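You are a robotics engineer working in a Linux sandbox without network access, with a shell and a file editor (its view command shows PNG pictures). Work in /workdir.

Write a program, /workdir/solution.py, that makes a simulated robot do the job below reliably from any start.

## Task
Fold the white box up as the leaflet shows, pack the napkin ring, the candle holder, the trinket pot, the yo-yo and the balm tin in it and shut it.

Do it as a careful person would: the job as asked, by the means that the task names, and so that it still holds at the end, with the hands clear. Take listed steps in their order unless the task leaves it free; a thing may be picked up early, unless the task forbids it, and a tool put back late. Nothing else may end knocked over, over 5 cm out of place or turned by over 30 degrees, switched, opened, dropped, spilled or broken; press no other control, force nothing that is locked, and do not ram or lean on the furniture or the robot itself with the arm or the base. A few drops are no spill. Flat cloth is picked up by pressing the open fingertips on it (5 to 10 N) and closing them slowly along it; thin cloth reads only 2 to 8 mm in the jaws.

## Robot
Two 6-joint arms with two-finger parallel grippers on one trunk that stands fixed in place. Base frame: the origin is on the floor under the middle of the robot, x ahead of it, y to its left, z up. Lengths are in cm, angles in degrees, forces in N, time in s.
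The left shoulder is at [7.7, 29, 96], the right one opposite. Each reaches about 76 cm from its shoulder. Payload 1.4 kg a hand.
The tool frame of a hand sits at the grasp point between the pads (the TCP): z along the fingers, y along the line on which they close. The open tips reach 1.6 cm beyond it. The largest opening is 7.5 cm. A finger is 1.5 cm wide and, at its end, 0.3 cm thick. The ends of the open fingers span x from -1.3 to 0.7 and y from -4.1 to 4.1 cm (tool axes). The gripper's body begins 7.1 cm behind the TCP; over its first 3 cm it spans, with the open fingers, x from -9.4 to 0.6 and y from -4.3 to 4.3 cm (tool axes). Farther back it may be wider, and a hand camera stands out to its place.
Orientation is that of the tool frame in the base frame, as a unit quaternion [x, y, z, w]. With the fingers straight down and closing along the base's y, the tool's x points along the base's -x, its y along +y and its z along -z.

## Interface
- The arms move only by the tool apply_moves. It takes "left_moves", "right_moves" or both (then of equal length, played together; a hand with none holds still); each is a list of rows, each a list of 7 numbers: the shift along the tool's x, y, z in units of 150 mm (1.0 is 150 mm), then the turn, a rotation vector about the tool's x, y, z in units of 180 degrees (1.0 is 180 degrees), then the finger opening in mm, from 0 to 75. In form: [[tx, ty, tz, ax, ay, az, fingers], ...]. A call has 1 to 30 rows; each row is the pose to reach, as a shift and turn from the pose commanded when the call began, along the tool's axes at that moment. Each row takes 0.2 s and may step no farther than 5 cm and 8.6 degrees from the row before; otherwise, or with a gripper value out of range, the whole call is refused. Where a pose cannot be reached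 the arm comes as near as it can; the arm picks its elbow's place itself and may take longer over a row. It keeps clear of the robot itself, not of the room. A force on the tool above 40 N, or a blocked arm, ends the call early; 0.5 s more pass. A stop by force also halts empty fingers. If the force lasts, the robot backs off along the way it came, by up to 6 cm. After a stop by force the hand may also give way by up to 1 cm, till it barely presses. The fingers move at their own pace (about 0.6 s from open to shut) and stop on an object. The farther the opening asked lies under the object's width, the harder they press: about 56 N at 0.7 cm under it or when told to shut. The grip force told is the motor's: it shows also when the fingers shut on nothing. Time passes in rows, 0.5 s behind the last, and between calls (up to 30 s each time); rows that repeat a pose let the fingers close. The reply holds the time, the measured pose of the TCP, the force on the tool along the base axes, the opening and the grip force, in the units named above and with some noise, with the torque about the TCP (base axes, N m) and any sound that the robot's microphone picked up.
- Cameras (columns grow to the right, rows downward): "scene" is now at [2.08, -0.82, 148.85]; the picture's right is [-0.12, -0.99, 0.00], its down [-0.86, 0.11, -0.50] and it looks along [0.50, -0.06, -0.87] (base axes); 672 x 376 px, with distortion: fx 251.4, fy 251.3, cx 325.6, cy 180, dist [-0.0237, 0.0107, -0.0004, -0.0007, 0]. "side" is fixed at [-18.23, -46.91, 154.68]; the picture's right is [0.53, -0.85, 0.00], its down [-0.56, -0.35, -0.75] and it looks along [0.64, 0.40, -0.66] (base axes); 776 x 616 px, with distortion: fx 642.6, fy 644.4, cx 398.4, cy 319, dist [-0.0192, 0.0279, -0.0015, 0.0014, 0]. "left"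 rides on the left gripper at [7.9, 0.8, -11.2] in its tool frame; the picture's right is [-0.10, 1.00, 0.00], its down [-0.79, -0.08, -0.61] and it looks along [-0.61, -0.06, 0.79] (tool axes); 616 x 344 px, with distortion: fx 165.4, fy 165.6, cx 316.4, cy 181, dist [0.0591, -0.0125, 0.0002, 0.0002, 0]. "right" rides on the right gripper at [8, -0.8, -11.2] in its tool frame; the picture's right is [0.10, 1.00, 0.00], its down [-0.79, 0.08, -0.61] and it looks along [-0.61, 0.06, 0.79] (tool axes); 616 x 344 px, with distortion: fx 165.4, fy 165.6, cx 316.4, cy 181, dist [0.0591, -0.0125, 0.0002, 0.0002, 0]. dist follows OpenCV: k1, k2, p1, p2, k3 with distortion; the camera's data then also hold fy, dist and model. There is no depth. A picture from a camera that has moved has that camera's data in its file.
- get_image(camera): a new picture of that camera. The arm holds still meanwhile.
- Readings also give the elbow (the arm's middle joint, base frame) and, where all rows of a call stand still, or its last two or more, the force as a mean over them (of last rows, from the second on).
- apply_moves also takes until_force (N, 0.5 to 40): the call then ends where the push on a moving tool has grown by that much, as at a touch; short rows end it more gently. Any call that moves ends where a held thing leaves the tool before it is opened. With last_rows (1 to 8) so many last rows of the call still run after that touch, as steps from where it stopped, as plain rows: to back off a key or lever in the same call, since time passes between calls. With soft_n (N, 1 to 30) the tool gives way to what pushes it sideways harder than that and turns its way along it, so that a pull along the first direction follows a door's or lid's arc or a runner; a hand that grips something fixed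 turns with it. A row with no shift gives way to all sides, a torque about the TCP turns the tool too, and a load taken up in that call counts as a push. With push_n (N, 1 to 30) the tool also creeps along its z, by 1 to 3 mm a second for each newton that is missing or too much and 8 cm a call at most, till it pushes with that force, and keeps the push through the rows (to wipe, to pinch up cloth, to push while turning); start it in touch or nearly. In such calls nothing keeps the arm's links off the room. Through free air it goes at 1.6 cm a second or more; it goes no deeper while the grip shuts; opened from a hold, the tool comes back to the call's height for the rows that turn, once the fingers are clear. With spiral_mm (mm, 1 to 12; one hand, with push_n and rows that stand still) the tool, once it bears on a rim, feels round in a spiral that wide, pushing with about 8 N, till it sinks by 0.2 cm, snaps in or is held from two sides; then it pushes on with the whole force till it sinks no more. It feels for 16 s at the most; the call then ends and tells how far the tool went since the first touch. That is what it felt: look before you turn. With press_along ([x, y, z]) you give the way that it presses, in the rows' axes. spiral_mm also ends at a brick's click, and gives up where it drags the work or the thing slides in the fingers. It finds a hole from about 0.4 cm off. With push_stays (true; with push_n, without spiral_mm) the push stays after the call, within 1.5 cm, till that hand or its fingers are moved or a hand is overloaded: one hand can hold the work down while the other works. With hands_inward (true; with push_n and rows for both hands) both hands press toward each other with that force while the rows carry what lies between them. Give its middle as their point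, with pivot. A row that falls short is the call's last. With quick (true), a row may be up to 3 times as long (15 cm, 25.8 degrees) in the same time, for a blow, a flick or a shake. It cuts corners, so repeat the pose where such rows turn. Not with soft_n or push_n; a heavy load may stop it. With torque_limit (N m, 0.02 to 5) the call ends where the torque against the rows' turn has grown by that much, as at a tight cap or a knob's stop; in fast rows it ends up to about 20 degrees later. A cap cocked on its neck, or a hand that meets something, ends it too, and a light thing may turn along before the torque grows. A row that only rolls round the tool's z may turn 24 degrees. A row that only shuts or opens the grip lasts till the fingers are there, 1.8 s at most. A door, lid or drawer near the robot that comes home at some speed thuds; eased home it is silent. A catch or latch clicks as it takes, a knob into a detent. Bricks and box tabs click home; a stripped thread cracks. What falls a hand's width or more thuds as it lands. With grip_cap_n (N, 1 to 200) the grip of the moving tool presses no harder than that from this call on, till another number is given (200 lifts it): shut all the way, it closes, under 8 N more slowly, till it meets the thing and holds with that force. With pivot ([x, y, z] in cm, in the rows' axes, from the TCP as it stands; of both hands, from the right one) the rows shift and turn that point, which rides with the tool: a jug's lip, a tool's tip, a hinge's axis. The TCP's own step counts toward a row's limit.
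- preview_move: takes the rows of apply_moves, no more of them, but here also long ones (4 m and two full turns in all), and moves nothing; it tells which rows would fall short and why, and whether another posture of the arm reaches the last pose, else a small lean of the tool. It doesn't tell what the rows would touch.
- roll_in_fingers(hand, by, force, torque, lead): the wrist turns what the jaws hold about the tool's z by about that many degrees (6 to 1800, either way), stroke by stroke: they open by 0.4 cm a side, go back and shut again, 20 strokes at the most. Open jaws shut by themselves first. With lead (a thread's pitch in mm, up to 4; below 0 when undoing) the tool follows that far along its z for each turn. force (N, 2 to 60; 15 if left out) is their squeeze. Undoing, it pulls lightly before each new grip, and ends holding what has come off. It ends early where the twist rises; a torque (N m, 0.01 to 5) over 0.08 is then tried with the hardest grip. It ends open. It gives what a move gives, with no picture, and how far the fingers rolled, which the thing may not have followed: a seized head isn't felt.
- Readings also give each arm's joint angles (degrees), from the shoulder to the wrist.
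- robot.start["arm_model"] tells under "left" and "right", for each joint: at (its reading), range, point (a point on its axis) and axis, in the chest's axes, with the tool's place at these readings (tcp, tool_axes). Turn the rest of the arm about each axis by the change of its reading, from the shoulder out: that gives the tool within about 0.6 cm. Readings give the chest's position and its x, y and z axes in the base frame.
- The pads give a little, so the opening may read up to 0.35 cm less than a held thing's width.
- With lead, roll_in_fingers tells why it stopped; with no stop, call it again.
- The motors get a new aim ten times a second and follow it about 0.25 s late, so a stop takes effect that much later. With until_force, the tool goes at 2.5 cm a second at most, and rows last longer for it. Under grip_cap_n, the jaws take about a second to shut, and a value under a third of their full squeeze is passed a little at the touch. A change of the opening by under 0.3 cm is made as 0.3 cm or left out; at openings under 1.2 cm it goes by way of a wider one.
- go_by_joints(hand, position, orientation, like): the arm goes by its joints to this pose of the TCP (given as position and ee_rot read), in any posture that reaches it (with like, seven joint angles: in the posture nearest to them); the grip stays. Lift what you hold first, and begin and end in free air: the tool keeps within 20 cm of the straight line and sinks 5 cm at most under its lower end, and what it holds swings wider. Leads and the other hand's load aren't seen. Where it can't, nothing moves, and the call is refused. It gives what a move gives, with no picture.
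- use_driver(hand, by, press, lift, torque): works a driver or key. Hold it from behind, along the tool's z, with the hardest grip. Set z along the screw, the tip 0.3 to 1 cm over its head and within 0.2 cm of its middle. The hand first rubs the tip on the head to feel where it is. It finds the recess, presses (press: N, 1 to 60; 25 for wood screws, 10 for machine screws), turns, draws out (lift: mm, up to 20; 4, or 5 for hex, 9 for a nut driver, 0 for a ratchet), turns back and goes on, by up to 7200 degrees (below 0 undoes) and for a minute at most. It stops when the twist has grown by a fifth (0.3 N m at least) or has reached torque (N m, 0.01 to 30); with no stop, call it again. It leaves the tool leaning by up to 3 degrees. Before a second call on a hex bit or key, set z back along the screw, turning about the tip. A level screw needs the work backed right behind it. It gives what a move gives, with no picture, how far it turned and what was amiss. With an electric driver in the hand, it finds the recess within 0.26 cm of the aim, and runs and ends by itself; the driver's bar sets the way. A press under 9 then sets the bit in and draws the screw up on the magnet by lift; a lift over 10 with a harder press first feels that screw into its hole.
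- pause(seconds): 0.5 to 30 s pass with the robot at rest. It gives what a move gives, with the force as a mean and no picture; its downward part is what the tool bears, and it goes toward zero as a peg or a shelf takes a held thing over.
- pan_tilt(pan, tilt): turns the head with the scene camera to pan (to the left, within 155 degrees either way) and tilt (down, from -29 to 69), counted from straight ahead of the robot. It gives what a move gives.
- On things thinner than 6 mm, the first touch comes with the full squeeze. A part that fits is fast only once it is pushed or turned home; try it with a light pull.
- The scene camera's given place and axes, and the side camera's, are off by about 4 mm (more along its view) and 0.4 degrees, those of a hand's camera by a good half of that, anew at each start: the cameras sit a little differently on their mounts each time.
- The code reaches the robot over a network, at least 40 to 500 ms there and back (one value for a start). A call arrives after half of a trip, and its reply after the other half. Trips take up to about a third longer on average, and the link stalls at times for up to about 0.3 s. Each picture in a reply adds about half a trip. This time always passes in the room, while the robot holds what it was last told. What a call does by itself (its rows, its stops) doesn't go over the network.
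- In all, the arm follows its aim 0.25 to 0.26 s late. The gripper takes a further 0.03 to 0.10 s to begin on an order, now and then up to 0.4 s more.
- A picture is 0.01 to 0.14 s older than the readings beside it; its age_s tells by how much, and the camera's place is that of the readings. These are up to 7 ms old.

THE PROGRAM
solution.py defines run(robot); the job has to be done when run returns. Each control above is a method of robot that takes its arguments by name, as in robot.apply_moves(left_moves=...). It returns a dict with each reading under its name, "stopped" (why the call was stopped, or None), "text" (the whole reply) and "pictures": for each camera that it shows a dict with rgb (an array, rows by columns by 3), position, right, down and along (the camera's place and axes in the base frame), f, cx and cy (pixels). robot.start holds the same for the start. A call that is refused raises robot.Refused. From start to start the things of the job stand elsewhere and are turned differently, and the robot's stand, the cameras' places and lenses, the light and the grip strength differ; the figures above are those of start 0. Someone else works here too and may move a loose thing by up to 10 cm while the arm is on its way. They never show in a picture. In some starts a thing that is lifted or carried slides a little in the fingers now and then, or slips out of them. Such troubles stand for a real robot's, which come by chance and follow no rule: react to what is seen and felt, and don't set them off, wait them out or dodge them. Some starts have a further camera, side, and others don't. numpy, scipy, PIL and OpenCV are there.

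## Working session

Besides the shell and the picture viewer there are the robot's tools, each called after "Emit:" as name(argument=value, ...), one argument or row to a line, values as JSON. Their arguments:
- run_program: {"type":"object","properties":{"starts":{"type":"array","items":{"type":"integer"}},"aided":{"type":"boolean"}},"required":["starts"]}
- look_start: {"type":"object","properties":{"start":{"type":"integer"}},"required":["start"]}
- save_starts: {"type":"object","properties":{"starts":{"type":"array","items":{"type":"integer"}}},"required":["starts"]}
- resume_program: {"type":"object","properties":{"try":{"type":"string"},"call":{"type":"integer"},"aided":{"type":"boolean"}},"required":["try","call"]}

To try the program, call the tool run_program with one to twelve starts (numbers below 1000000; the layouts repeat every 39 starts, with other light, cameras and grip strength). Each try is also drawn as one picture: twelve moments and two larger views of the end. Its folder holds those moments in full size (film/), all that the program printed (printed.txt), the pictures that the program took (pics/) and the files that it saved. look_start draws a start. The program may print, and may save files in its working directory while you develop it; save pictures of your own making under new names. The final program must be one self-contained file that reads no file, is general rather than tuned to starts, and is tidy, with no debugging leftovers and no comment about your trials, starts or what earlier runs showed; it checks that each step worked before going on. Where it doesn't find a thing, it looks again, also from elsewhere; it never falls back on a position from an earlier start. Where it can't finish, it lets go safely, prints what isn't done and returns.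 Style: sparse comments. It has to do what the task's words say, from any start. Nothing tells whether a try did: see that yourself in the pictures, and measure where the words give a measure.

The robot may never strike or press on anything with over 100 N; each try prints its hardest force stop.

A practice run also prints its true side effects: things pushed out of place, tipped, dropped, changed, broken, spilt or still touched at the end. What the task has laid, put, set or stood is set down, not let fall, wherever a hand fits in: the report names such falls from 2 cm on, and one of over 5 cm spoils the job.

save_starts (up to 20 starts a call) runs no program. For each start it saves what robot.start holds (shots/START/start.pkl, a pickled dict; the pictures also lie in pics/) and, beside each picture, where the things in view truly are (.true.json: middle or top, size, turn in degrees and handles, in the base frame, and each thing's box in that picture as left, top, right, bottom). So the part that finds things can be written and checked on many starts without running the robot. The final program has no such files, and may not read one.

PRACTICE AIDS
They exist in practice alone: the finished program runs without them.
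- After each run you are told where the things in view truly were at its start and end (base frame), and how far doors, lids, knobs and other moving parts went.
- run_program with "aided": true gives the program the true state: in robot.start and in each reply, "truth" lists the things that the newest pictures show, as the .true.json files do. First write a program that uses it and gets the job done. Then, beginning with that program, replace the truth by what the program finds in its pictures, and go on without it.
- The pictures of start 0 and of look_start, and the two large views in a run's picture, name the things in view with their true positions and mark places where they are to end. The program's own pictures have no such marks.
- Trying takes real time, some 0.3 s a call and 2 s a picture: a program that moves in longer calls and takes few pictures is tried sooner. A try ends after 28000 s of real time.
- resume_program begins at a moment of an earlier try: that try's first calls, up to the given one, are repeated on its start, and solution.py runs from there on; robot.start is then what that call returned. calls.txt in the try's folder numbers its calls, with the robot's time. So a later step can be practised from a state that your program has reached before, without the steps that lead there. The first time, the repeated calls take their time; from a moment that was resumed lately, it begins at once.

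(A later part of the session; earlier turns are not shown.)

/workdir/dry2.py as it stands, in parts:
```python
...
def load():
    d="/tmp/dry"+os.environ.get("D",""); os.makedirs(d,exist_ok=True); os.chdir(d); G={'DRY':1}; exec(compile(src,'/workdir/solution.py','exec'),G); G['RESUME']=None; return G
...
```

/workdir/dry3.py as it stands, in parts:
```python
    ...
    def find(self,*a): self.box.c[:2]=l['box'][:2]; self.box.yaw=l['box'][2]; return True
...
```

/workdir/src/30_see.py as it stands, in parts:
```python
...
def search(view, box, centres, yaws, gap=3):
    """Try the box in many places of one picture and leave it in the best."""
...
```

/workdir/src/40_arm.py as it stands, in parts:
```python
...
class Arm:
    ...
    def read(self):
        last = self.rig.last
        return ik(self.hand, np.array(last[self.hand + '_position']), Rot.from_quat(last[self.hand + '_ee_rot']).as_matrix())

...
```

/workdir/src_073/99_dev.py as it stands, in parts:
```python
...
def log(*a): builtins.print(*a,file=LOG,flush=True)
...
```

```bash
cd /workdir && cat sec.sh; W=190 ./sec.sh 074_start142 'seat' 'pick' | head -50; W=190 ./sec.sh 074_start142 'press' | head -30
```

```text
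#!/bin/bash
# sec.sh run from [to]  print a section of a log
awk -v a="$2" -v b="${3:-ZZZZ}" '$0~a{p=1} p&&$0~b&&!($0~a){exit} p' runs/$1/log.txt | grep -v '^  File\|^    [a-zA-Z~^]\|     scan' | cut -c1-${W:-200}
== seat #383 t=607 real=750
  !! stopped in row 6 (right hand): the held thing left the tool; the commanded pose is now the measured one
  !! stopped in row 4 (right hand): the held thing left the tool; the commanded pose is now the measured one
     press front 90.5 rim 71.7 inner 99.1 | l [ 5.18 -7.05  4.93] e[-0.42  0.3  -0.67] F[2.3, -1.9, 23.6] w0.0 37.4 | r [-1.76 -7.27  2.97] e[0.54 0.13 0.47] F[-0.5, -1.2, 1.3] w1.42 1.9 
  !! stopped in row 7 (right hand): the held thing left the tool; the commanded pose is now the measured one
     close front 90.0 rim 68.6 inner 111.4 | l [ 5.5  -7.32  5.5 ] e[-0.1   0.03 -0.1 ] F[-2.1, 0.8, 0.9] w0.0 37.8 | r [-1.78 -7.54  2.79] e[0.52 0.06 0.59] F[-0.8, -0.9, 5.1] w0.85 45.3 
     press front 90.0 rim 68.6 inner 111.4 | l [ 5.29 -7.31  5.04] e[-0.31  0.04 -0.56] F[1.2, -1.3, 21.7] w0.0 37.7 | r [-1.81 -7.48  2.78] e[0.49 0.12 0.58] F[-0.7, -1.5, 4.8] w0.85 45.4 
     ease front 89.8 rim 69.7 inner 108.4 | l [ 5.37 -7.25  5.03] e[-0.23  0.1  -0.57] F[-1.1, -0.9, 24.1] w0.0 36.8 | r [-1.97 -7.51  2.56] e[0.33 0.09 0.36] F[-1.1, -0.8, 1.7] w1.25 0.3 
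     close front 90.2 rim 66.2 inner 113.6 | l [ 5.63 -7.47  5.56] e[ 0.03 -0.12 -0.04] F[-3.0, 1.7, 0.9] w0.0 37.6 | r [-1.92 -7.53  2.55] e[0.38 0.07 0.35] F[0.8, 3.7, 4.4] w0.91 7.7 
     press front 89.8 rim 78.9 inner 101.5 | l [ 5.43 -7.33  4.97] e[-0.17  0.02 -0.63] F[1.1, -1.2, 21.3] w0.0 37.7 | r [-1.92 -7.52  2.5 ] e[0.38 0.08 0.3 ] F[0.9, 2.5, 0.8] w0.94 10.0 
     ease front 90.5 rim 81.9 inner 97.9 | l [ 5.49 -7.27  4.97] e[-0.11  0.08 -0.63] F[1.6, -1.0, 21.8] w0.0 37.5 | r [-1.99 -7.54  2.46] e[0.31 0.06 0.26] F[1.5, 3.2, 0.6] w1.24 0.3 click,
     close front 89.6 rim 81.3 inner 98.9 | l [ 5.6  -7.41  5.4 ] e[-0.   -0.06 -0.2 ] F[0.6, 0.2, 0.9] w0.0 37.2 | r [-1.99 -7.56  2.44] e[0.31 0.04 0.24] F[-2.5, -4.7, 0.8] w0.95 4.5 
     press front 89.7 rim 81.5 inner 98.9 | l [ 5.45 -7.33  5.  ] e[-0.15  0.02 -0.6 ] F[0.3, -0.7, 21.6] w0.0 37.9 | r [-2.01 -7.55  2.4 ] e[0.29 0.05 0.2 ] F[-1.5, -3.6, -0.2] w0.95 4.5 
     ease front 90.5 rim 81.8 inner 98.4 | l [ 5.48 -7.25  4.98] e[-0.12  0.1  -0.62] F[1.4, 0.0, 21.5] w0.0 37.8 | r [-2.13 -7.56  2.35] e[0.17 0.04 0.15] F[-2.7, -5.0, 1.1] w1.25 0.0 
     open front 89.5 rim 80.7 inner 98.3 | l [ 6.85  4.17 10.9 ] e[-0.15  0.17 -0.1 ] F[4.8, -2.0, -0.2] w0.0 38.1 | r [-2.14 -7.58  2.36] e[0.16 0.02 0.16] F[-2.5, -5.0, 0.8] w3.55 0.0 
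== tow 39.0 8.0 #407 t=647 real=793
   #412 look r 0.98/256 moved 0.31 [39.48 19.39] 1.1 err [-0.02  0.19] 0.1
     pinched front 89.6 rim 80.4 inner 100.0 | r [-2.28 -7.61  3.6 ] e[ 0.02 -0.06  0.  ] F[2.4, 4.8, 5.9] w0.92 15.5 
   #416 look s 0.99/205 moved 0.14 [39.49 19.28] 1.0 err [-0.01  0.18] -0.0
     towed front 89.6 rim 80.4 inner 100.0 | r [-2.26 -7.34  3.54] e[ 0.03  0.1  -0.06] F[3.6, 4.8, -1.1] w0.92 15.4 
   #418 look s 0.99/222 moved 0.27 [39.02  8.24] 0.1 err [0.02 0.14] 0.1
     press front 90.5 rim 71.7 inner 99.1 | l [ 5.18 -7.05  4.93] e[-0.42  0.3  -0.67] F[2.3, -1.9, 23.6] w0.0 37.4 | r [-1.76 -7.27  2.97] e[0.54 0.13 0.47] F[-0.5, -1.2, 1.3] w1.42 1.9 
  !! stopped in row 7 (right hand): the held thing left the tool; the commanded pose is now the measured one
     close front 90.0 rim 68.6 inner 111.4 | l [ 5.5  -7.32  5.5 ] e[-0.1   0.03 -0.1 ] F[-2.1, 0.8, 0.9] w0.0 37.8 | r [-1.78 -7.54  2.79] e[0.52 0.06 0.59] F[-0.8, -0.9, 5.1] w0.85 45.3 
     press front 90.0 rim 68.6 inner 111.4 | l [ 5.29 -7.31  5.04] e[-0.31  0.04 -0.56] F[1.2, -1.3, 21.7] w0.0 37.7 | r [-1.81 -7.48  2.78] e[0.49 0.12 0.58] F[-0.7, -1.5, 4.8] w0.85 45.4 
     ease front 89.8 rim 69.7 inner 108.4 | l [ 5.37 -7.25  5.03] e[-0.23  0.1  -0.57] F[-1.1, -0.9, 24.1] w0.0 36.8 | r [-1.97 -7.51  2.56] e[0.33 0.09 0.36] F[-1.1, -0.8, 1.7] w1.25 0.3 
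     close front 90.2 rim 66.2 inner 113.6 | l [ 5.63 -7.47  5.56] e[ 0.03 -0.12 -0.04] F[-3.0, 1.7, 0.9] w0.0 37.6 | r [-1.92 -7.53  2.55] e[0.38 0.07 0.35] F[0.8, 3.7, 4.4] w0.91 7.7 
     press front 89.8 rim 78.9 inner 101.5 | l [ 5.43 -7.33  4.97] e[-0.17  0.02 -0.63] F[1.1, -1.2, 21.3] w0.0 37.7 | r [-1.92 -7.52  2.5 ] e[0.38 0.08 0.3 ] F[0.9, 2.5, 0.8] w0.94 10.0 
     ease front 90.5 rim 81.9 inner 97.9 | l [ 5.49 -7.27  4.97] e[-0.11  0.08 -0.63] F[1.6, -1.0, 21.8] w0.0 37.5 | r [-1.99 -7.54  2.46] e[0.31 0.06 0.26] F[1.5, 3.2, 0.6] w1.24 0.3 click,
     close front 89.6 rim 81.3 inner 98.9 | l [ 5.6  -7.41  5.4 ] e[-0.   -0.06 -0.2 ] F[0.6, 0.2, 0.9] w0.0 37.2 | r [-1.99 -7.56  2.44] e[0.31 0.04 0.24] F[-2.5, -4.7, 0.8] w0.95 4.5 
     press front 89.7 rim 81.5 inner 98.9 | l [ 5.45 -7.33  5.  ] e[-0.15  0.02 -0.6 ] F[0.3, -0.7, 21.6] w0.0 37.9 | r [-2.01 -7.55  2.4 ] e[0.29 0.05 0.2 ] F[-1.5, -3.6, -0.2] w0.95 4.5 
     ease front 90.5 rim 81.8 inner 98.4 | l [ 5.48 -7.25  4.98] e[-0.12  0.1  -0.62] F[1.4, 0.0, 21.5] w0.0 37.8 | r [-2.13 -7.56  2.35] e[0.17 0.04 0.15] F[-2.7, -5.0, 1.1] w1.25 0.0 
     open front 89.5 rim 80.7 inner 98.3 | l [ 6.85  4.17 10.9 ] e[-0.15  0.17 -0.1 ] F[4.8, -2.0, -0.2] w0.0 38.1 | r [-2.14 -7.58  2.36] e[0.16 0.02 0.16] F[-2.5, -5.0, 0.8] w3.55 0.0 
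== tow 39.0 8.0 #407 t=647 real=793
   #412 look r 0.98/256 moved 0.31 [39.48 19.39] 1.1 err [-0.02  0.19] 0.1
     pinched front 89.6 rim 80.4 inner 100.0 | r [-2.28 -7.61  3.6 ] e[ 0.02 -0.06  0.  ] F[2.4, 4.8, 5.9] w0.92 15.5 
   #416 look s 0.99/205 moved 0.14 [39.49 19.28] 1.0 err [-0.01  0.18] -0.0
     towed front 89.6 rim 80.4 inner 100.0 | r [-2.26 -7.34  3.54] e[ 0.03  0.1  -0.06] F[3.6, 4.8, -1.1] w0.92 15.4 
   #418 look s 0.99/222 moved 0.27 [39.02  8.24] 0.1 err [0.02 0.14] 0.1
== pick balm tin right 18 33 #420 t=666 real=810
   #422 right balm tin [ 50.82 -14.96  74.  ] 0.92 err [-0.48 -0.06] in box [ 12.3 -23.    0.7] tilt 0
     gripped | r [ 11.61 -23.29   0.8 ] e[-0.13 -0.06 -0.1 ] F[1.1, 0.7, 1.0] w4.61 14.5 
== pack balm tin #425 t=676 real=817
     carry | r [  8.88 -14.83   4.35] e[-0.03  0.04  0.25] F[-5.9, -2.2, 0.4] w4.61 13.9 
     carry | r [2.54 4.78 7.69] e[0.24 0.18 0.19] F[-7.3, -6.2, -0.6] w4.61 13.9 
     carry | r [1.88 4.21 2.07] e[-0.42 -0.39 -0.23] F[-1.4, -0.5, 1.6] w4.61 13.9 
   #429 down balm tin [41.31 12.84 74.3 ] 0.00 err [ 0.21 -0.16] in box [2.1 4.9 1.2] tilt 0
   #435 look r 0.97/134 moved 0.07 [39.08  8.28] 0.1 err [-0.12  0.08] 0.1
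   #435 inside balm tin [42.66 13.39 74.3 ] 0.87 err [-0.04  0.09] in box [3.5 5.1 1.1] tilt 0
== pick yo-yo right 31 33 #435 t=694 real=837
   #437 right yo-yo [44.46 -6.94 74.  ] 0.83 err [-0.24 -0.04] in box [  5.5 -15.1   1. ] tilt 0
```

```bash
cd /workdir && for r in runs/074_* runs/073_* runs/072_*; do python3 - $r <<'EOF'
import sys,re
t=open(sys.argv[1]+'/log.txt').read()
i=t.rfind('== seat')
if i<0: sys.exit()
seg=t[i:t.find('==',i+5)] if t.find('==',i+5)>0 else t[i:]
out=[]
for l in seg.splitlines():
    m=re.match(r'\s+(\w+) front (\S+) rim (\S+)',l)
    if m: out.append(m[1][0]+m[3].split('.')[0]+'*'*l.count('click'))
tows=re.findall(r'(?:pinched|towed) front \S+ rim (\S+)',t)
rim=re.findall(r'  rim front \S+ rim (\S+) inner \S+ \| r (\[.*?\])',t)
print(sys.argv[1][5:].ljust(13),' '.join(out),'| tows',len(re.findall('== tow',t)),tows[-1:] ,'| rim',rim[-1:])
EOF
done
```

```text
074_start118  p70 c70 p81** e89 c90 p90 e91 o89 | tows 2 ['87.8'] | rim [('85.6', '[-0.01 -7.58  4.85]')]
074_start124  p71 c70 p71 e89** c90 p90 e90 o89 | tows 2 ['87.9'] | rim [('85.7', '[ 0.04 -7.71  4.54]')]
074_start126  p69 c66 p80** e84 c85 p85 e89 o88 | tows 2 ['86.3'] | rim [('84.2', '[-0.07 -7.61  4.56]')]
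074_start127  p71 c69 p81** e86 c88 p88 e89 o89 | tows 2 ['87.2'] | rim [('85.1', '[-0.25 -7.56  4.84]')]
074_start130  p70 c67 p67 e69 c68 p81** e85 c85 p86 e89 o88 | tows 2 ['86.1'] | rim [('84.1', '[-0.29 -7.64  4.86]')]
074_start132  p70 c68 p68 e88** c87 p87 e89 o88 | tows 6 ['79.4'] | rim [('78.0', '[ 0.01 -7.61  4.81]')]
074_start135  p71 c72 p73 e87** c88 p88 e89 o88 | tows 2 ['85.8'] | rim [('83.5', '[-0.06 -7.75  4.79]')]
074_start138  p87 c88 p90 e91 o90 | tows 2 ['88.6'] | rim [('86.5', '[-0.03 -7.62  4.93]')]
074_start142  p71 c68 p68 e69 c66 p78 e81** c81 p81 e81 o80 | tows 2 ['78.7'] | rim [('78.2', '[-0.17 -7.46  5.12]')]
074_start149  p69 c66 p66 e69 c73 p73 e86** c85 p85 e88 o87 | tows 2 ['85.3'] | rim [('83.2', '[-0.13 -7.39  4.83]')]
074_start153  p69 c67 p80** e89 c89 p90 e90 o89 | tows 2 ['87.3'] | rim [('85.3', '[-0.16 -7.53  4.81]')]
073_start103  p69 c65 p80** e85 c85 p85 e89 o88 | tows 2 ['85.9'] | rim [('83.9', '[-0.02 -7.43  4.78]')]
073_start110  p70 c66 p67 e69 c73 p73 e85** c84 p84 e87 o86 | tows 2 ['84.8'] | rim [('82.7', '[ 0.09 -7.61  4.9 ]')]
073_start111  p70 c73 p73 e88** c89 p89 e90 o88 | tows 3 ['85.3'] | rim [('83.2', '[-0.06 -7.34  4.91]')]
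073_start80   p69 c68 p80** e83 c83 p83 e89 o87 | tows 2 ['85.5'] | rim [('83.5', '[-0.06 -7.55  4.81]')]
073_start93   p70 c72 p72 e84** c83 p83 e89 o87 | tows 7 ['79.0'] | rim [('77.6', '[-0.17 -7.65  4.7 ]')]
072_start41   p71 c73 p73 e88** c89 p89 e90 o89 | tows 2 ['86.9'] | rim [('84.9', '[-0.26 -7.52  4.87]')]
072_start42   p71 c72 p72 e89** c90 p90 e91 o90 | tows 2 ['88.5'] | rim [('86.3', '[-0.   -7.51  4.86]')]
072_start45   p70 c72 p72 e88** c89 p89 e89 o88 | tows 2 ['86.8'] | rim [('84.6', '[-0.18 -7.73  4.68]')]
072_start46   p69 c73 p73 e87** c87 p87 e89 o88 | tows 2 ['86.0'] | rim [('84.0', '[ 0.2  -7.62  4.84]')]
072_start47   p69 c68 p83** e89 c90 p90 e91 o89 | tows 2 ['87.8'] | rim [('85.7', '[-0.24 -7.53  4.79]')]
072_start51   p70 c70 p70 e89** c89 p89 e89 o88 | tows 2 ['86.6'] | rim [('84.7', '[-0.19 -7.47  5.06]')]
072_start54   p72 c69 p81** e90 c88 p90 e91 o89 | tows 7 ['79.7'] | rim [('82.6', '[-0.72 -4.8   7.73]')]
072_start60   p86 c88 p88 e91 o90 | tows 2 ['88.5'] | rim [('86.4', '[-0.01 -7.74  4.72]')]
072_start61   p70 c69 p69 e69 c67 p68 e69 c67 p79** e82 c83 p83 e89 o87 | tows 2 ['85.7'] | rim [('83.6', '[-0.11 -7.48  4.79]')]
072_start63   p69 c73 p73 e84** c83 p83 e87 o86 | tows 2 ['84.4'] | rim [('82.3', '[-0.09 -7.61  4.79]')]
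072_start83   p70 c68 p71 e86** c85 p85 e89 o88 | tows 2 ['85.7'] | rim [('83.7', '[ 0.08 -7.42  4.82]')]
```

```bash
cd /workdir && sed -n 136,170p runs/074_start118/log.txt | cut -c1-180; echo; sed -n 137,148p runs/074_start153/log.txt | cut -c1-180; echo; sed -n 262,290p runs/074_start151/log.txt | cut -c1-190;  sed -n 340,378p runs/074_start151/log.txt | cut -c1-190
```

```text
   #185 look l 0.99/132 moved 0.59 [39.29 17.22] 2.1 err [-0.11  0.02] 0.1
     shut side L 0.4 | l [-10.81   0.31  -0.11] e[-0.93  0.31 -0.24] F[-3.0, -5.2, 24.2] w5.22 10.7 
     15 side L 3.6 | l [-10.2    0.14   0.7 ] e[-0.43  0.14 -0.28] F[0.7, -1.3, 15.5] w3.76 0.1 
     reckoned 3 side L 3.5 | l [-11.31  -0.08   7.05] e[-0.32 -0.08 -0.22] F[2.4, -2.5, -1.3] w7.45 0.1 
   #194 look l 0.98/129 moved 0.64 [38.81 17.07] 1.6 err [-0.19 -0.13] 0.6
     shut side L 3.5 | l [-10.98   0.3   -0.06] e[-0.84  0.3  -0.2 ] F[-1.5, -2.7, 23.2] w4.96 10.2 
     15 side L 4.2 | l [-10.24   0.08   0.71] e[-0.35  0.08 -0.23] F[3.0, -2.7, 14.7] w3.46 0.0 
     reckoned 3 side L 4.2 | l [-11.39   0.05   7.37] e[-0.15  0.05  0.1 ] F[2.8, -2.1, -1.2] w7.5 0.0 
   #203 look l 0.98/128 moved 1.02 [37.99 16.93] 0.8 err [-0.21 -0.07] -0.2
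  !! stopped in row 3 (left hand): the force on the tool passed its limit at 40 N (the readings are from after the stop); the commanded pose is now the measured one
  FAILED Blocked('stopped in row 3 (left hand): the force on the tool passed its limit at 40 N (the readings are from after the stop); the commanded pose is now the measured one')
   #216 look s 1.00/301 moved 1.24 [39.01 17.54] 0.6 err [0.01 0.14] 0.6
== pry side L #216 t=383 real=498
   #218 look l 0.98/131 moved 0.23 [38.83 17.4 ] 0.6 err [-0.17  0.  ] 0.6
  !! stopped in row 3 (left hand): the force on the tool passed its limit at 40 N (the readings are from after the stop); the commanded pose is now the measured one
  FAILED Blocked('stopped in row 3 (left hand): the force on the tool passed its limit at 40 N (the readings are from after the stop); the commanded pose is now the measured one')
   #231 look s 1.00/301 moved 1.32 [40.04 17.84] 0.8 err [-0.06  0.14] -0.2
== pry side L #231 t=414 real=533
   #233 look l 0.98/130 moved 0.23 [39.9  17.66] 0.7 err [-0.2  -0.04] -0.3
     shut side L 3.1 | l [-10.75   0.23  -0.05] e[-0.87  0.23 -0.19] F[-3.1, -2.7, 24.4] w5.24 9.1 
     15 side L 18.0 | l [-10.54   0.17   0.86] e[-0.76  0.17 -0.12] F[-1.6, -2.5, 19.0] w5.0 11.4 
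     30 side L 6.3 | l [-9.92  0.1   1.18] e[-0.4   0.1  -0.43] F[-0.8, 0.1, 8.1] w3.21 0.0 
     reckoned 6 side L 6.4 | l [-11.04  -0.1    7.29] e[-0.05 -0.1   0.02] F[3.0, -2.8, -1.6] w7.47 0.0 
   #243 look l 0.98/128 moved 0.50 [39.47 17.55] 1.0 err [-0.23  0.05] -0.0
  !! stopped in row 5 (left hand): the force on the tool passed its limit at 40 N (the readings are from after the stop); the commanded pose is now the measured one
  FAILED Blocked('stopped in row 5 (left hand): the force on the tool passed its limit at 40 N (the readings are from after the stop); the commanded pose is now the measured one')
   #256 look s 1.00/300 moved 0.85 [40.13 17.97] 1.2 err [-0.07  0.17] 0.2
== pry side L #256 t=464 real=585
   #258 look l 0.97/130 moved 0.18 [39.98 17.88] 1.2 err [-0.22  0.08] 0.2
     shut side L 6.8 | l [-10.63   0.1   -0.04] e[-0.75  0.1  -0.18] F[-2.4, -1.7, 24.6] w5.24 11.7 
     15 side L 8.2 | l [-10.45  -0.02   0.81] e[-0.67 -0.02 -0.17] F[0.3, 0.3, 11.8] w3.82 0.1 
     reckoned 6 side L 8.1 | l [-10.93  -0.27   7.14] e[ 0.06 -0.27 -0.13] F[3.9, -1.4, -1.0] w7.47 0.0 
   #267 look l 0.96/126 moved 0.66 [39.36 17.69] 1.2 err [-0.14 -0.01] 0.2
     shut side L 7.6 | l [-11.     0.29  -0.03] e[-0.85  0.29 -0.17] F[-3.4, -3.3, 23.5] w4.86 7.4 
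     15 side L 26.5 | l [-10.67   0.22   0.89] e[-0.81  0.22 -0.04] F[-2.1, -0.5, 15.3] w4.75 10.9 

     15 side R 18.7 | l [ 9.93 -0.05  0.62] e[ 0.15 -0.05 -0.29] F[2.3, -1.2, 21.0] w4.71 10.1 
     30 side R 34.1 | l [9.59 0.07 1.27] e[ 0.05  0.07 -0.2 ] F[-1.8, -0.7, 21.0] w4.71 9.3 
     44 side R 47.8 | l [9.16 0.16 1.75] e[-0.04  0.16 -0.19] F[-4.2, -0.7, 23.5] w4.68 7.7 
     reckoned 18 side R 17.4 | l [11.5  -0.08  7.45] e[ 0.26 -0.08  0.18] F[-7.5, 2.5, 0.3] w7.47 0.0 
== pry side L #194 t=376 real=467
   #197 look l 0.99/135 moved 0.25 [39.31 17.52] 2.1 err [0.01 0.12] 0.1
  !! stopped in row 3 (left hand): the force on the tool passed its limit at 40 N (the readings are from after the stop); the commanded pose is now the measured one
  FAILED Blocked('stopped in row 3 (left hand): the force on the tool passed its limit at 40 N (the readings are from after the stop); the commanded pose is now the measured one')
   #210 look s 1.00/301 moved 0.79 [40.03 17.8 ] 2.1 err [0.03 0.2 ] 0.1
== pry side L #210 t=407 real=497
   #212 look l 0.99/132 moved 0.19 [39.91 17.73] 1.9 err [-0.09  0.13] -0.1
     shut side L 0.3 | l [-10.62   0.22  -0.07] e[-0.74  0.22 -0.21] F[-2.9, -2.3, 24.9] w5.19 10.6 

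     100 front ear L 103.7 side L 84.6 | r [-6.39 -7.25  3.26] e[0.01 0.24 0.31] F[-3.9, -4.9, 2.3] w6.29 0.4 
     140 front ear L 141.2 side L 79.3 | r [-7.61 -4.33  3.66] e[-0.48  0.32  0.16] F[-2.7, -4.8, 1.7] w4.9 0.0 
     pinch front ear L 165.8 side L 88.5 | r [-7.31 -3.68  3.25] e[-0.01  0.09 -0.05] F[3.0, 2.9, -4.0] w1.5 0.7 
     scan front ear L 84 support 12
   #385 look r 0.86/132 moved 0.20 [38.89 20.86] 0.5 err [0.09 0.46] 0.5 | front ear L 85 (88.9)
== ear front ear R #386 t=684 real=809
     scan front ear R -34 support 25
   #388 look r 0.68/102 moved 0.16 [39.02 20.89] 0.3 err [0.22 0.49] 0.3 | front ear R -34 (-34.3)
     40 front ear R 42.2 side R 92.0 | r [  7.26 -12.01   1.28] e[-0.24  0.   -0.3 ] F[6.8, 2.0, -2.7] w4.01 0.1 
     100 front ear R 106.7 side R 86.8 | r [ 6.34 -7.78  3.29] e[0.02 0.37 0.33] F[-8.0, -5.5, 1.1] w6.39 0.1 
     140 front ear R 73.7 side R 74.1 | r [ 7.46 -4.77  3.5 ] e[ 0.34  0.12 -0.  ] F[8.0, 5.9, -2.5] w4.9 0.1 
     pinch front ear R 73.4 side R 87.9 | r [ 7.2  -3.82  3.05] e[-0.1  -0.05 -0.25] F[5.0, 4.9, -2.6] w1.63 0.0 
  poor look ('right',) 0.07 8 [0.03 0.4  0.64]
  poor look ('scene', 'right') 0.23 64 [0.   0.01 0.11]
  find 1.0 [37.6  20.23 74.  ] -8.5
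     scan front ear R 10 support 3
   #398 look s r 0.60/200 moved 0.06 [37.61 20.29] -8.5 err [0.31 0.29] -0.5 | front ear R 11 (73.3)
== drag 39.0 20.0 #398 t=706 real=841
   #403 look l 0.90/261 moved 0.29 [37.6  20.54] -8.3 err [0.3  0.44] -0.3
     stroke [ 6.92 -1.06] | l [ 5.88 10.95  0.04] e[-1.21  0.01 -0.26] F[-1.6, 1.4, 10.5] w0.0 39.3 
   #410 look s l 0.91/370 moved 1.41 [41.89 19.87] -10.1 err [0.29 0.27] -0.1
     after | l [ 0.98 11.25 -0.05] e[-0.21  0.21 -0.35] F[4.0, -0.3, 16.7] w0.0 38.9 
     stroke [ 6.92 -1.05] | l [ 7.35 11.45  0.05] e[-0.93  0.02 -0.25] F[-9.8, 2.1, 10.9] w0.0 39.4 
   #414 look s l 0.94/362 moved 1.50 [46.43 19.4 ] -12.0 err [0.33 0.3 ] -0.0
     after | l [ 2.23 11.38 -0.01] e[-0.2   0.17 -0.31] F[5.3, 0.0, 15.3] w0.0 39.6 
     stroke [ 2.51 -0.6 ] | l [ 4.16 11.23  0.08] e[-0.94 -0.09 -0.22] F[2.4, 2.3, 10.9] w0.0 39.2 
     stroke [ 2.51 -0.6 ] | l [ 5.09 11.29  0.04] e[-0.96 -0.11 -0.26] F[-10.6, 2.0, 11.3] w0.0 39.4 
   #419 look s l 0.94/341 moved 0.64 [48.39 19.09] -12.9 err [0.39 0.29] 0.1
     after | l [ 2.75 11.41 -0.01] e[-0.19  0.18 -0.31] F[5.4, -0.2, 14.5] w0.0 39.7 
  poor look ('right',) 0.14 17 [0.03 0.23 1.08]
     scan front ear R -40 support -1
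   #525 look s r 0.66/196 moved 0.21 [39.06 19.72] 3.8 err [0.26 0.22] -0.2 | front ear R -40 (56.9)
== ear front ear R #526 t=912 real=1079
     scan front ear R 54 support 8
   #528 look r 0.72/103 moved 0.06 [39.04 19.76] 3.9 err [0.24 0.26] -0.1 | front ear R 55 (56.9)
     40 front ear R 56.9 side R 86.0 | r [  7.07 -11.91   1.3 ] e[-0.43  0.1  -0.28] F[1.7, 1.2, -1.6] w4.01 0.0 
     100 front ear R 104.8 side R 85.7 | r [ 6.4  -7.71  3.32] e[0.08 0.44 0.36] F[-6.2, -5.2, 0.8] w6.39 0.0 
     140 front ear R 75.6 side R 74.4 | r [ 7.25 -4.87  2.98] e[ 0.13  0.02 -0.52] F[7.3, 5.6, -3.4] w4.9 0.0 
  !! stopped in row 8 (right hand): the arm was blocked; the commanded pose is now the measured one
  FAILED Blocked('stopped in row 8 (right hand): the arm was blocked; the commanded pose is now the measured one')
  !! stopped in row 4 (right hand): the arm was blocked; the commanded pose is now the measured one
     scan front ear R 36 support 9
   #546 look s 0.94/319 moved 0.20 [39.05 19.67] 3.4 err [0.25 0.27] -0.6 | front ear R 38 (47.4)
== steady left 0 3.7 #547 t=955 real=1124
   #549 look l 0.71/102 moved 0.18 [39.15 19.62] 3.2 err [0.35 0.22] -0.8
     holds | l [-0.41  3.87  0.22] e[-0.41  0.17 -0.44] F[0.3, 0.9, 21.2] w0.0 40.0 
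== ear front ear R #552 t=965 real=1133
  poor look ('right',) 0.58 83 [0.01 0.01 0.04]
     scan front ear R 42 support 10
   #555 look s r 0.80/276 moved 0.15 [39.05 19.62] 3.4 err [0.25 0.22] -0.6 | front ear R 44 (47.4)
     40 front ear R 54.3 side R 76.1 | r [  7.16 -11.9    1.42] e[-0.34  0.11 -0.16] F[6.5, 3.1, -3.0] w4.01 0.0 
     100 front ear R 103.6 side R 77.5 | r [ 6.46 -7.72  3.43] e[0.13 0.43 0.47] F[-3.4, -3.6, 1.5] w6.39 0.0 
     140 front ear R 73.1 side R 73.2 | r [ 7.23 -4.89  3.05] e[ 0.11 -0.   -0.45] F[8.2, 6.0, -2.7] w4.9 0.0 
     pinch front ear R 71.3 side R 73.3 | r [ 7.34 -3.76  3.06] e[ 0.04  0.01 -0.24] F[4.9, 4.4, -2.3] w1.6 0.0 
  poor look ('right',) 0.17 21 [0.03 0.61 0.73]
     scan front ear R -28 support -0
   #565 look s r 0.65/194 moved 0.05 [39.03 19.59] 3.4 err [0.23 0.19] -0.6 | front ear R -28 (54.0)
== ear front ear R #566 t=988 real=1161
     scan front ear R 52 support 9
   #568 look r 0.70/98 moved 0.09 [39.04 19.55] 3.6 err [0.24 0.15] -0.4 | front ear R 52 (54.0)
     40 front ear R 54.0 side R 85.0 | r [  7.14 -11.87   1.37] e[-0.36  0.14 -0.21] F[5.3, 2.3, -2.2] w4.01 0.0 
     100 front ear R 104.4 side R 84.6 | r [ 6.38 -7.69  3.38] e[0.05 0.46 0.43] F[-0.9, -1.4, 1.0] w6.39 0.1 
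     140 front ear R 73.8 side R 74.3 | r [ 7.19 -4.94  3.02] e[ 0.06 -0.05 -0.48] F[8.0, 5.3, -2.4] w4.9 0.1 
  !! stopped in row 8 (right hand): the arm was blocked; the commanded pose is now the measured one
  FAILED Blocked('stopped in row 8 (right hand): the arm was blocked; the commanded pose is now the measured one')
  !! stopped in row 4 (right hand): the arm was blocked; the commanded pose is now the measured one
     scan front ear R 36 support 9
   #586 look s 0.90/305 moved 0.22 [39.02 19.5 ] 3.0 err [0.22 0.2 ] -0.0 | front ear R 38 (47.6)
```

```bash
cd /workdir && cat > t30.py <<'EOF'
import sys,pickle,re,numpy as np
for run in sys.argv[1:]:
    tape=pickle.load(open(f'runs/{run}/tape.pkl','rb'))
    tags=[(int(m[2]),m[1]) for m in re.finditer(r'== (.*) #(\d+) t=',open(f'runs/{run}/log.txt').read())]
    k0=[a for a,t in tags if t=='seat'][-1]; last=None; print(run)
    for k in range(k0+20,len(tape)):
        T={t['name']:t for t in tape[k][2].get('truth') or []}
        if 'white box wall top' in T and 'white box inner wall' in T:
            v=T['white box wall top']['now'],T['white box inner wall']['now'],T['white box front wall']['now']
            if last is None or abs(v[0]-last[0])>.35:
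                print('  ',k,[t for a,t in tags if a<k][-1],v,'w',tape[k][2].get('right_width'),'F',tape[k][2].get('right_wrist_force')); last=v
EOF
python3 t30.py 074_start118 074_start142; python3 t28.py 074_start151 | tr ';' '\n' | head -20
```

```text
074_start118
   444 tow 39.0 8.0 (89.9, 89.3, 89.4) w 3.5 F [0.4, 1.6, -1.9]
   454 tow 39.0 8.0 (88.3, 90.9, 89.4) w 3.5 F [0.0, 0.4, -1.0]
   535 tow 39.0 -1.5 (87.8, 92.7, 89.5) w 0.91 F [1.8, 5.2, 0.0]
   539 tow 39.0 -1.5 (86.3, 92.8, 89.4) w 3.51 F [3.2, 3.2, -1.7]
   690 raise (85.9, 93.2, 89.4) w 0.0 F [-0.5, 0.3, 13.3]
074_start151
    learn right right (40.3, 28) [41.8, 7.44, 84.66]
    pick yo-yo right 29 32 right (53.9, 47) [54.87, -4.11, 82.87]
    learn right right (37.1, 152) [41.91, 7.53, 84.4]
    steady right 4.0 -2.0 right (46.9, 236) [43.78, 14.88, 74.92]
    sweep side L right (47.6, 239) [43.7, 14.59, 73.17]
    steady right -3.0 -2.5 right (46.1, 262) [44.38, 15.58, 74.0]
    sweep side R left (51.2, 278) [49.55, 20.93, 79.09]
    sweep side R left (48.3, 317) [48.78, 20.65, 84.21]
    ear front ear R right (25.2, 393) [47.36, 14.51, 76.12]
    drag 39.0 20.0 left (34.3, 416) [53.56, 28.69, 75.72]
    steady right -6.5 -12.2 left (33.3, 427) [53.45, 29.1, 83.75]
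    ear front ear R right (23.9, 520) [48.18, 14.39, 76.39]
    ear front ear R right (22.6, 533) [47.8, 13.93, 76.01]
    ear front ear R right (24.3, 560) [47.74, 13.75, 76.18]
    ear front ear R right (20.4, 574) [47.52, 13.39, 75.62]
    ear front ear R right (25.8, 600) [47.73, 13.54, 76.26]
    drag 39.0 20.0 left (37.7, 623) [53.09, 29.3, 75.74]
    steady right -6.5 -12.2 left (38.0, 634) [52.97, 29.23, 83.8]
    ear front ear R right (25.1, 684) [47.76, 13.82, 76.11]Traceback (most recent call last):
  File "/workdir/t30.py", line 9, in <module>
    v=T['white box wall top']['now'],T['white box inner wall']['now'],T['white box front wall']['now']
                                                                      ~^^^^^^^^^^^^^^^^^^^^^^^^
KeyError: 'white box front wall'
```

```bash
cd /workdir && for r in runs/074_* runs/073_*; do echo -n "${r:5} "; awk '/== seat/{p=1} p&&/ ease front/{l=$0} /== tow/{if(p)exit} END{print l}' $r/log.txt | cut -c6-200; done
```

```text
074_start118 ease front 90.5 rim 91.1 inner 89.3 | l [ 5.03 -7.02  4.61] e[-0.57  0.33 -0.99] F[1.7, -1.3, 27.6] w0.0 43.4 | r [-1.78 -7.49  2.77] e[0.52 0.11 0.57] F[-0.3, -0.2, -0.1] w1.29 0.1 
074_start124 ease front 90.5 rim 90.9 inner 89.4 | l [ 4.96 -6.92  4.73] e[-0.64  0.43 -0.87] F[2.1, -0.2, 27.9] w0.0 43.2 | r [-1.89 -7.47  2.49] e[0.41 0.13 0.29] F[-2.7, -6.0, 1.2] w1.25 0.0 
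074_start126 ease front 90.5 rim 89.6 inner 90.9 | l [ 5.2  -7.02  4.75] e[-0.4   0.33 -0.85] F[0.8, -0.1, 23.9] w0.0 44.0 | r [-2.13 -7.57  2.21] e[0.17 0.03 0.01] F[0.2, 2.8, 0.9] w1.3 0.0 
074_start127 ease front 90.5 rim 89.9 inner 90.0 | l [ 5.19 -7.09  4.84] e[-0.41  0.26 -0.76] F[0.1, -1.2, 24.5] w0.0 42.7 | r [-2.06 -7.69  2.09] e[ 0.24 -0.09 -0.11] F[0.6, 3.1, 0.5] w1.3 0.1 
074_start130 ease front 90.5 rim 89.5 inner 91.0 | l [ 5.16 -7.07  4.89] e[-0.44  0.28 -0.71] F[1.4, -0.6, 23.0] w0.0 42.4 | r [-1.68 -7.47  2.75] e[0.62 0.13 0.55] F[1.2, 3.0, -0.2] w1.29 0.1 
074_start132 ease front 90.3 rim 89.9 inner 90.5 | l [ 5.18 -7.09  4.82] e[-0.42  0.26 -0.78] F[0.5, -0.8, 24.9] w0.0 40.8 | r [-2.05 -7.56  2.17] e[ 0.25  0.04 -0.03] F[-0.9, -4.6, 0.1] w1.31 0.1 
074_start135 ease front 90.5 rim 89.7 inner 90.8 | l [ 5.33 -7.15  4.93] e[-0.27  0.2  -0.67] F[-0.2, -2.0, 23.7] w0.0 45.8 | r [-2.09 -7.41  2.17] e[ 0.21  0.19 -0.03] F[-0.3, -1.3, 1.0] w1.24 0.0 
074_start138 ease front 90.5 rim 91.9 inner 88.6 | l [ 5.14 -7.19  4.71] e[-0.46  0.16 -0.89] F[-0.9, -1.3, 28.6] w0.0 37.3 | r [-1.84 -7.53  2.83] e[0.46 0.07 0.63] F[-0.5, -0.5, 1.7] w1.26 0.1 
074_start142 ease front 90.5 rim 81.8 inner 98.4 | l [ 5.48 -7.25  4.98] e[-0.12  0.1  -0.62] F[1.4, 0.0, 21.5] w0.0 37.8 | r [-2.13 -7.56  2.35] e[0.17 0.04 0.15] F[-2.7, -5.0, 1.1] w1.25 0.0 
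074_start149 ease front 90.5 rim 88.3 inner 92.2 | l [ 5.19 -7.11  4.86] e[-0.41  0.24 -0.74] F[0.6, -1.0, 22.0] w0.0 45.5 | r [-2.02 -7.51  2.42] e[0.28 0.09 0.22] F[-1.7, -6.3, 0.4] w1.23 0.0 
074_start151 
074_start153 ease front 90.5 rim 90.5 inner 89.9 | l [ 5.29 -7.08  4.85] e[-0.31  0.27 -0.75] F[0.0, -0.9, 26.0] w0.0 45.2 | r [-2.02 -7.5   2.22] e[0.28 0.1  0.02] F[-2.5, -5.5, 2.0] w1.29 0.1 
073_start103 ease front 90.5 rim 89.3 inner 91.2 | l [ 5.17 -7.15  4.85] e[-0.43  0.2  -0.75] F[0.6, -0.5, 23.8] w0.0 38.6 | r [-2.16 -7.54  2.03] e[ 0.14  0.06 -0.17] F[2.2, 4.1, -1.1] w1.3 0.5 
073_start110 ease front 90.5 rim 87.7 inner 92.8 | l [ 5.   -6.96  4.82] e[-0.6   0.39 -0.78] F[2.0, 0.0, 21.8] w0.0 40.6 | r [-2.14 -7.43  2.21] e[0.16 0.17 0.01] F[1.4, 4.3, -0.9] w1.24 0.1 
073_start111 ease front 90.5 rim 90.0 inner 90.3 | l [ 4.96 -6.97  4.82] e[-0.64  0.38 -0.78] F[-0.2, -0.1, 25.0] w0.0 43.2 | r [-1.94 -7.67  2.44] e[ 0.36 -0.07  0.24] F[1.4, 3.0, 1.1] w1.25 0.2 
073_start112 
073_start80 ease front 90.5 rim 89.0 inner 91.5 | l [ 5.15 -7.14  4.87] e[-0.45  0.21 -0.73] F[0.4, -0.9, 23.7] w0.0 44.5 | r [-2.2  -7.74  1.86] e[ 0.1  -0.14 -0.34] F[1.1, 1.4, -0.1] w1.27 0.2 
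073_start93 ease front 90.5 rim 89.2 inner 91.3 | l [ 5.14 -7.24  4.88] e[-0.46  0.11 -0.72] F[1.2, 0.6, 23.2] w0.0 41.1 | r [-2.   -7.49  2.15] e[ 0.3   0.11 -0.05] F[-0.3, 1.6, 0.6] w1.26 0.1 
```

```bash
cd /workdir && cat t14.py; python3 t14.py 074_start118 195 207; python3 t14.py 074_start153 196 202; grep -c "passed its limit" runs/07[0-4]_*/log.txt | grep -v ":0"
```

```text
from vs import *
import sys
run=sys.argv[1]; a,b=int(sys.argv[2]),int(sys.argv[3])
tape=pickle.load(open(f'/workdir/runs/{run}/tape.pkl','rb')); S=pickle.load(open(f'/workdir/runs/{run}/shots.pkl','rb'))
s=[x for x in S if x['n']<=a][-1]; box=Box(); box.c,box.yaw,box.a=s['box']; E={h:e for h,q,e,w in s['arms']}
for i in range(a,min(b,len(tape))):
    name,kw,r=tape[i]
    if name=='get_image':
        T={t['name']:t for t in r.get('truth',[])}
        print(i,name,kw,[(k,T[k].get('now'),T[k]['centre']) for k in T if k in('white box','white box lid','white box back wall')]); continue
    o=[]
    for h in ('left','right'):
        q=ik(h,np.array(r[h+'_position']),Rot.from_quat(r[h+'_ee_rot']).as_matrix()); p,R=fk(h,q+E[h][:6]); o+= [h[0],box.local(p+R@TIP+E[h][6:9]).round(1),r[h+'_wrist_force'],r[h+'_width']]
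    T={t['name']:t for t in r.get('truth',[])}
    print(i,name,[k[0]+str(len(v)) for k,v in kw.items() if k.endswith('moves')],*o,r.get('stopped'),r.get('heard'),[(k[9:],T[k].get('now'),T[k]['centre']) for k in T if k in('white box','white box lid','white box back wall')])
195 apply_moves ['l6'] l [-11.3   0.    1.1] [-0.6, 0.3, 2.6] 6.25 r [-14.9 -62.9  23.8] [0.1, 0.1, -0.7] 7.5 None None [('', None, [39.0, 17.2, 74.1]), (' back wall', 0.1, [38.7, 27.7, 74.2])]
196 apply_moves ['l3'] l [-11.3   0.1   0.2] [-2.3, -0.4, 11.3] 6.25 r [-14.9 -62.9  23.8] [-0.4, -1.1, -0.2] 7.5 None None [('', None, [39.0, 17.2, 74.1]), (' back wall', 0.1, [38.7, 27.7, 74.2])]
197 apply_moves ['l3'] l [-11.7   0.3  -0.1] [3.4, -2.6, 29.0] 6.19 r [-14.9 -62.9  23.8] [-0.5, -0.1, 0.3] 7.5 None None [('', None, [39.0, 17.2, 74.1]), (' back wall', 0.1, [38.7, 27.7, 74.2])]
198 apply_moves ['l9'] l [-11.5   0.3  -0.1] [-1.5, -2.7, 23.2] 4.96 r [-14.9 -62.9  23.8] [-0.5, 0.7, -0.2] 7.5 None None [('', None, [38.8, 17.2, 74.2]), (' back wall', 0.1, [38.6, 27.7, 74.2])]
199 apply_moves ['l9'] l [-10.7   0.    0.7] [3.0, -2.7, 14.7] 3.46 r [-14.9 -62.9  23.8] [0.0, 0.1, 0.3] 7.5 None None [('', None, [38.5, 17.1, 74.1]), (' back wall', 0.1, [38.3, 27.6, 74.1])]
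200 apply_moves ['l2'] l [-10.2  -0.3   2. ] [2.8, -2.1, -3.7] 1.03 r [-14.9 -62.9  23.8] [0.2, 0.8, -0.2] 7.5 None None [('', None, [38.2, 17.0, 74.1]), (' back wall', 0.0, [38.1, 27.5, 74.2])]
201 apply_moves ['l3'] l [-10.3  -0.2   2. ] [0.9, -0.7, -2.4] 7.5 r [-14.9 -62.9  23.8] [0.0, -0.1, -0.1] 7.5 None None [('', None, [38.2, 17.0, 74.1]), (' back wall', 0.0, [38.1, 27.5, 74.2])]
202 apply_moves ['l5'] l [-11.9   0.    7.4] [2.8, -2.1, -1.2] 7.5 r [-14.9 -62.9  23.8] [0.1, 0.3, 0.0] 7.5 None None [('', None, [38.2, 17.0, 74.1]), (' back wall', 0.0, [38.1, 27.5, 74.2])]
203 get_image {'camera': 'left'} [('white box', None, [38.2, 17.0, 74.1]), ('white box back wall', 0.0, [38.1, 27.5, 74.2])]
204 apply_moves ['l6'] l [-12.1   0.    1.1] [0.2, 0.2, 2.6] 6.31 r [-14.9 -62.9  23.8] [0.5, 0.6, -0.1] 7.5 None None [('', None, [38.2, 17.0, 74.1]), (' back wall', 0.0, [38.1, 27.5, 74.2])]
205 apply_moves ['l3'] l [-12.1   0.1   0.2] [-0.9, 1.9, 10.8] 6.31 r [-14.9 -62.9  23.8] [0.5, -0.7, 0.5] 7.5 None None [('', None, [38.2, 17.0, 74.1]), (' back wall', 0.0, [38.1, 27.5, 74.2])]
206 apply_moves ['l3'] l [-12.5   0.3  -0. ] [4.0, -3.8, 26.9] 6.25 r [-14.9 -62.9  23.8] [0.8, 0.4, 0.5] 7.5 None None [('', None, [38.2, 17.0, 74.1]), (' back wall', 0.0, [38.1, 27.5, 74.2])]
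196 apply_moves ['l10'] l [-10.3  -0.4   7.6] [3.8, -2.5, -0.9] 6.18 r [-14.3 -63.5  24. ] [0.2, -0.1, -0.1] 7.5 None None [('', None, [39.3, 17.4, 74.1]), (' back wall', 0.1, [38.9, 27.8, 74.2])]
197 get_image {'camera': 'left'} [('white box', None, [39.3, 17.4, 74.1]), ('white box back wall', 0.1, [38.9, 27.8, 74.2])]
198 apply_moves ['l6'] l [-10.1  -0.3   1.2] [-0.6, 1.2, 2.4] 6.18 r [-14.3 -63.5  24. ] [-1.3, 0.6, 0.2] 7.5 None None [('', None, [39.3, 17.4, 74.1]), (' back wall', 0.1, [38.9, 27.8, 74.2])]
199 apply_moves ['l3'] l [-10.2  -0.3   0.2] [-1.8, 1.4, 8.3] 6.18 r [-14.3 -63.5  24. ] [0.4, 0.2, -0.2] 7.5 None None [('', None, [39.3, 17.4, 74.1]), (' back wall', 0.1, [38.9, 27.8, 74.2])]
200 apply_moves ['l3'] l [-10.7  -0.1  -0.2] [2.4, -1.0, 29.0] 6.12 r [-14.3 -63.5  24. ] [0.9, -0.6, -0.3] 7.5 None None [('', None, [39.3, 17.4, 74.1]), (' back wall', 0.1, [38.9, 27.8, 74.2])]
201 apply_moves ['l9'] l [-10.3  -0.2   0.1] [1.7, -2.2, 9.5] 5.58 r [-14.3 -63.5  24. ] [-0.4, 0.2, -0.1] 7.5 stopped in row 3 (left hand): the force on the tool passed its limit at 40 N (the readings are from after the stop); the commanded pose is now the measured one None [('', None, [39.2, 17.4, 74.1]), (' back wall', 0.1, [38.8, 27.8, 74.2])]
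runs/071_start26/log.txt:2
runs/071_start35/log.txt:2
runs/072_start73/log.txt:2
runs/074_start118/log.txt:6
runs/074_start153/log.txt:2
```

```bash
cd /workdir && cat > t31.py <<'EOF'
import sys,re,glob
for f in sorted(glob.glob('runs/07[34]_*/log.txt')):
    t=open(f).read(); out={}
    for seg in t.split('== ')[1:]:
        if seg.startswith('pry'):
            n=seg.split(' #')[0][4:]
            tries=re.split(r'     shut ',seg)[1:]
            out.setdefault(n,[]).extend(re.search(r' w([\d.]+) ',x)[1][:4]+':'+(re.search(r'reckoned \d+ .*? ([-\d.]+) \|',x) or [0,'?'])[1].split('.')[0] for x in tries)
            if '!!' in seg and 'limit' in seg: out[n].append('STOP')
    print(f[5:17].ljust(12),' | '.join(n[-6:]+' '+' '.join(v) for n,v in out.items()))
EOF
python3 t31.py
```

```text
073_start103 inner 5.04:18 4.68:32 | side R 4.72:15 | side L 5.35:8 4.87:24 | flap 4.18:19 | wing R 4.01:19 | wing L 4.64:7 4.26:24
073_start110 inner 4.72:17 4.6:30 | side R 4.95:17 | side L 4.98:2 4.77:19 | flap 4.24:18 | wing R 3.9:17 | wing L 4.14:19
073_start111 inner 4.88:19 4.52:31 | side R 4.72:16 | side L 4.92:19 | flap 4.12:19 | wing R 4.29:9 4.09:25 | wing L 4.39:8 4.03:24
073_start112 inner 4.79:17 4.56:28 | side R 4.67:16 | side L 5.05:12 5.28:25
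073_start80/ inner 5.04:16 4.73:30 | side R 4.61:17 | side L 5.23:7 4.97:24 | flap 4.18:19 | wing R 4.1:20 | wing L 4.7:6 4.15:20
073_start93/ inner 4.77:17 4.62:31 | side R 5.11:18 | side L 5.0:1 5.0:19 | flap 4.25:19 | wing R 4.0:19 | wing L 4.29:2 4.03:20
074_start118 inner 4.81:18 4.58:29 | side R 4.69:14 | side L 5.22:3 4.96:4 STOP STOP 5.24:6 STOP 5.24:8 4.86:24 | flap 4.12:19 | wing R 3.93:15 | wing L 4.43:7 4.31:8 4.14:24
074_start124 inner 4.6:19 4.58:32 | side R 5.23:18 | side L 5.43:7 4.91:24 | flap 4.42:20 | wing R 4.42:11 4.06:27 | wing L 4.47:12 4.03:29
074_start126 inner 4.84:18 4.52:30 | side R 4.59:2 5.1:17 | side L 5.21:5 4.93:22 | flap 4.43:0 3.88:19 | wing R 3.95:2 4.03:20 | wing L 4.8:3 4.07:19
074_start127 inner 5.05:18 4.7:31 | side R 5.16:6 4.87:6 5.05:23 | side L 5.19:19 | flap 4.18:19 | wing R 4.23:7 4.29:24 | wing L 4.38:19
074_start130 inner 4.76:18 4.56:31 | side R 5.1:8 4.86:24 | side L 4.96:17 | flap 4.22:19 | wing R 4.22:19 | wing L 4.32:7 4.11:24
074_start132 inner 4.99:16 4.83:29 | side R 5.27:9 4.78:24 | side L 5.06:4 4.81:19 | flap 4.12:19 | wing R 4.16:19 | wing L 4.14:2 4.19:19
074_start135 inner 4.96:17 4.71:32 | side R 4.53:16 4.71:30 | side L 5.95:5 5.05:21 | flap 4.22:19 | wing R 3.91:19 | wing L 4.5:18
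074_start138 inner 4.74:18 4.8:31 | side R 4.71:14 | side L 5.28:3 5.1:7 4.83:23 | flap 4.29:18 | wing R 3.84:14 | wing L 4.56:9 4.2:25
074_start142 inner 5.2:18 4.76:29 | side R 4.75:18 | side L 5.18:2 4.78:20 | flap 3.94:17 | wing R 4.3:8 4.0:20 | wing L 4.39:2 4.04:20
074_start149 inner 5.08:16 4.87:29 | side R 4.72:19 | side L 5.21:2 4.93:20 | flap 3.92:19 | wing R 4.3:19 | wing L 4.27:8 4.13:25
074_start151 inner 4.9:18 4.59:30 | side R 4.79:19 | side L 5.37:7 4.9:21
074_start153 inner 4.8:19 4.65:32 | side R 4.71:17 | side L STOP 5.19:2 5.16:7 4.8:23 | flap 4.38:19 | wing R 4.08:19 | wing L 4.62:10 4.05:26
```

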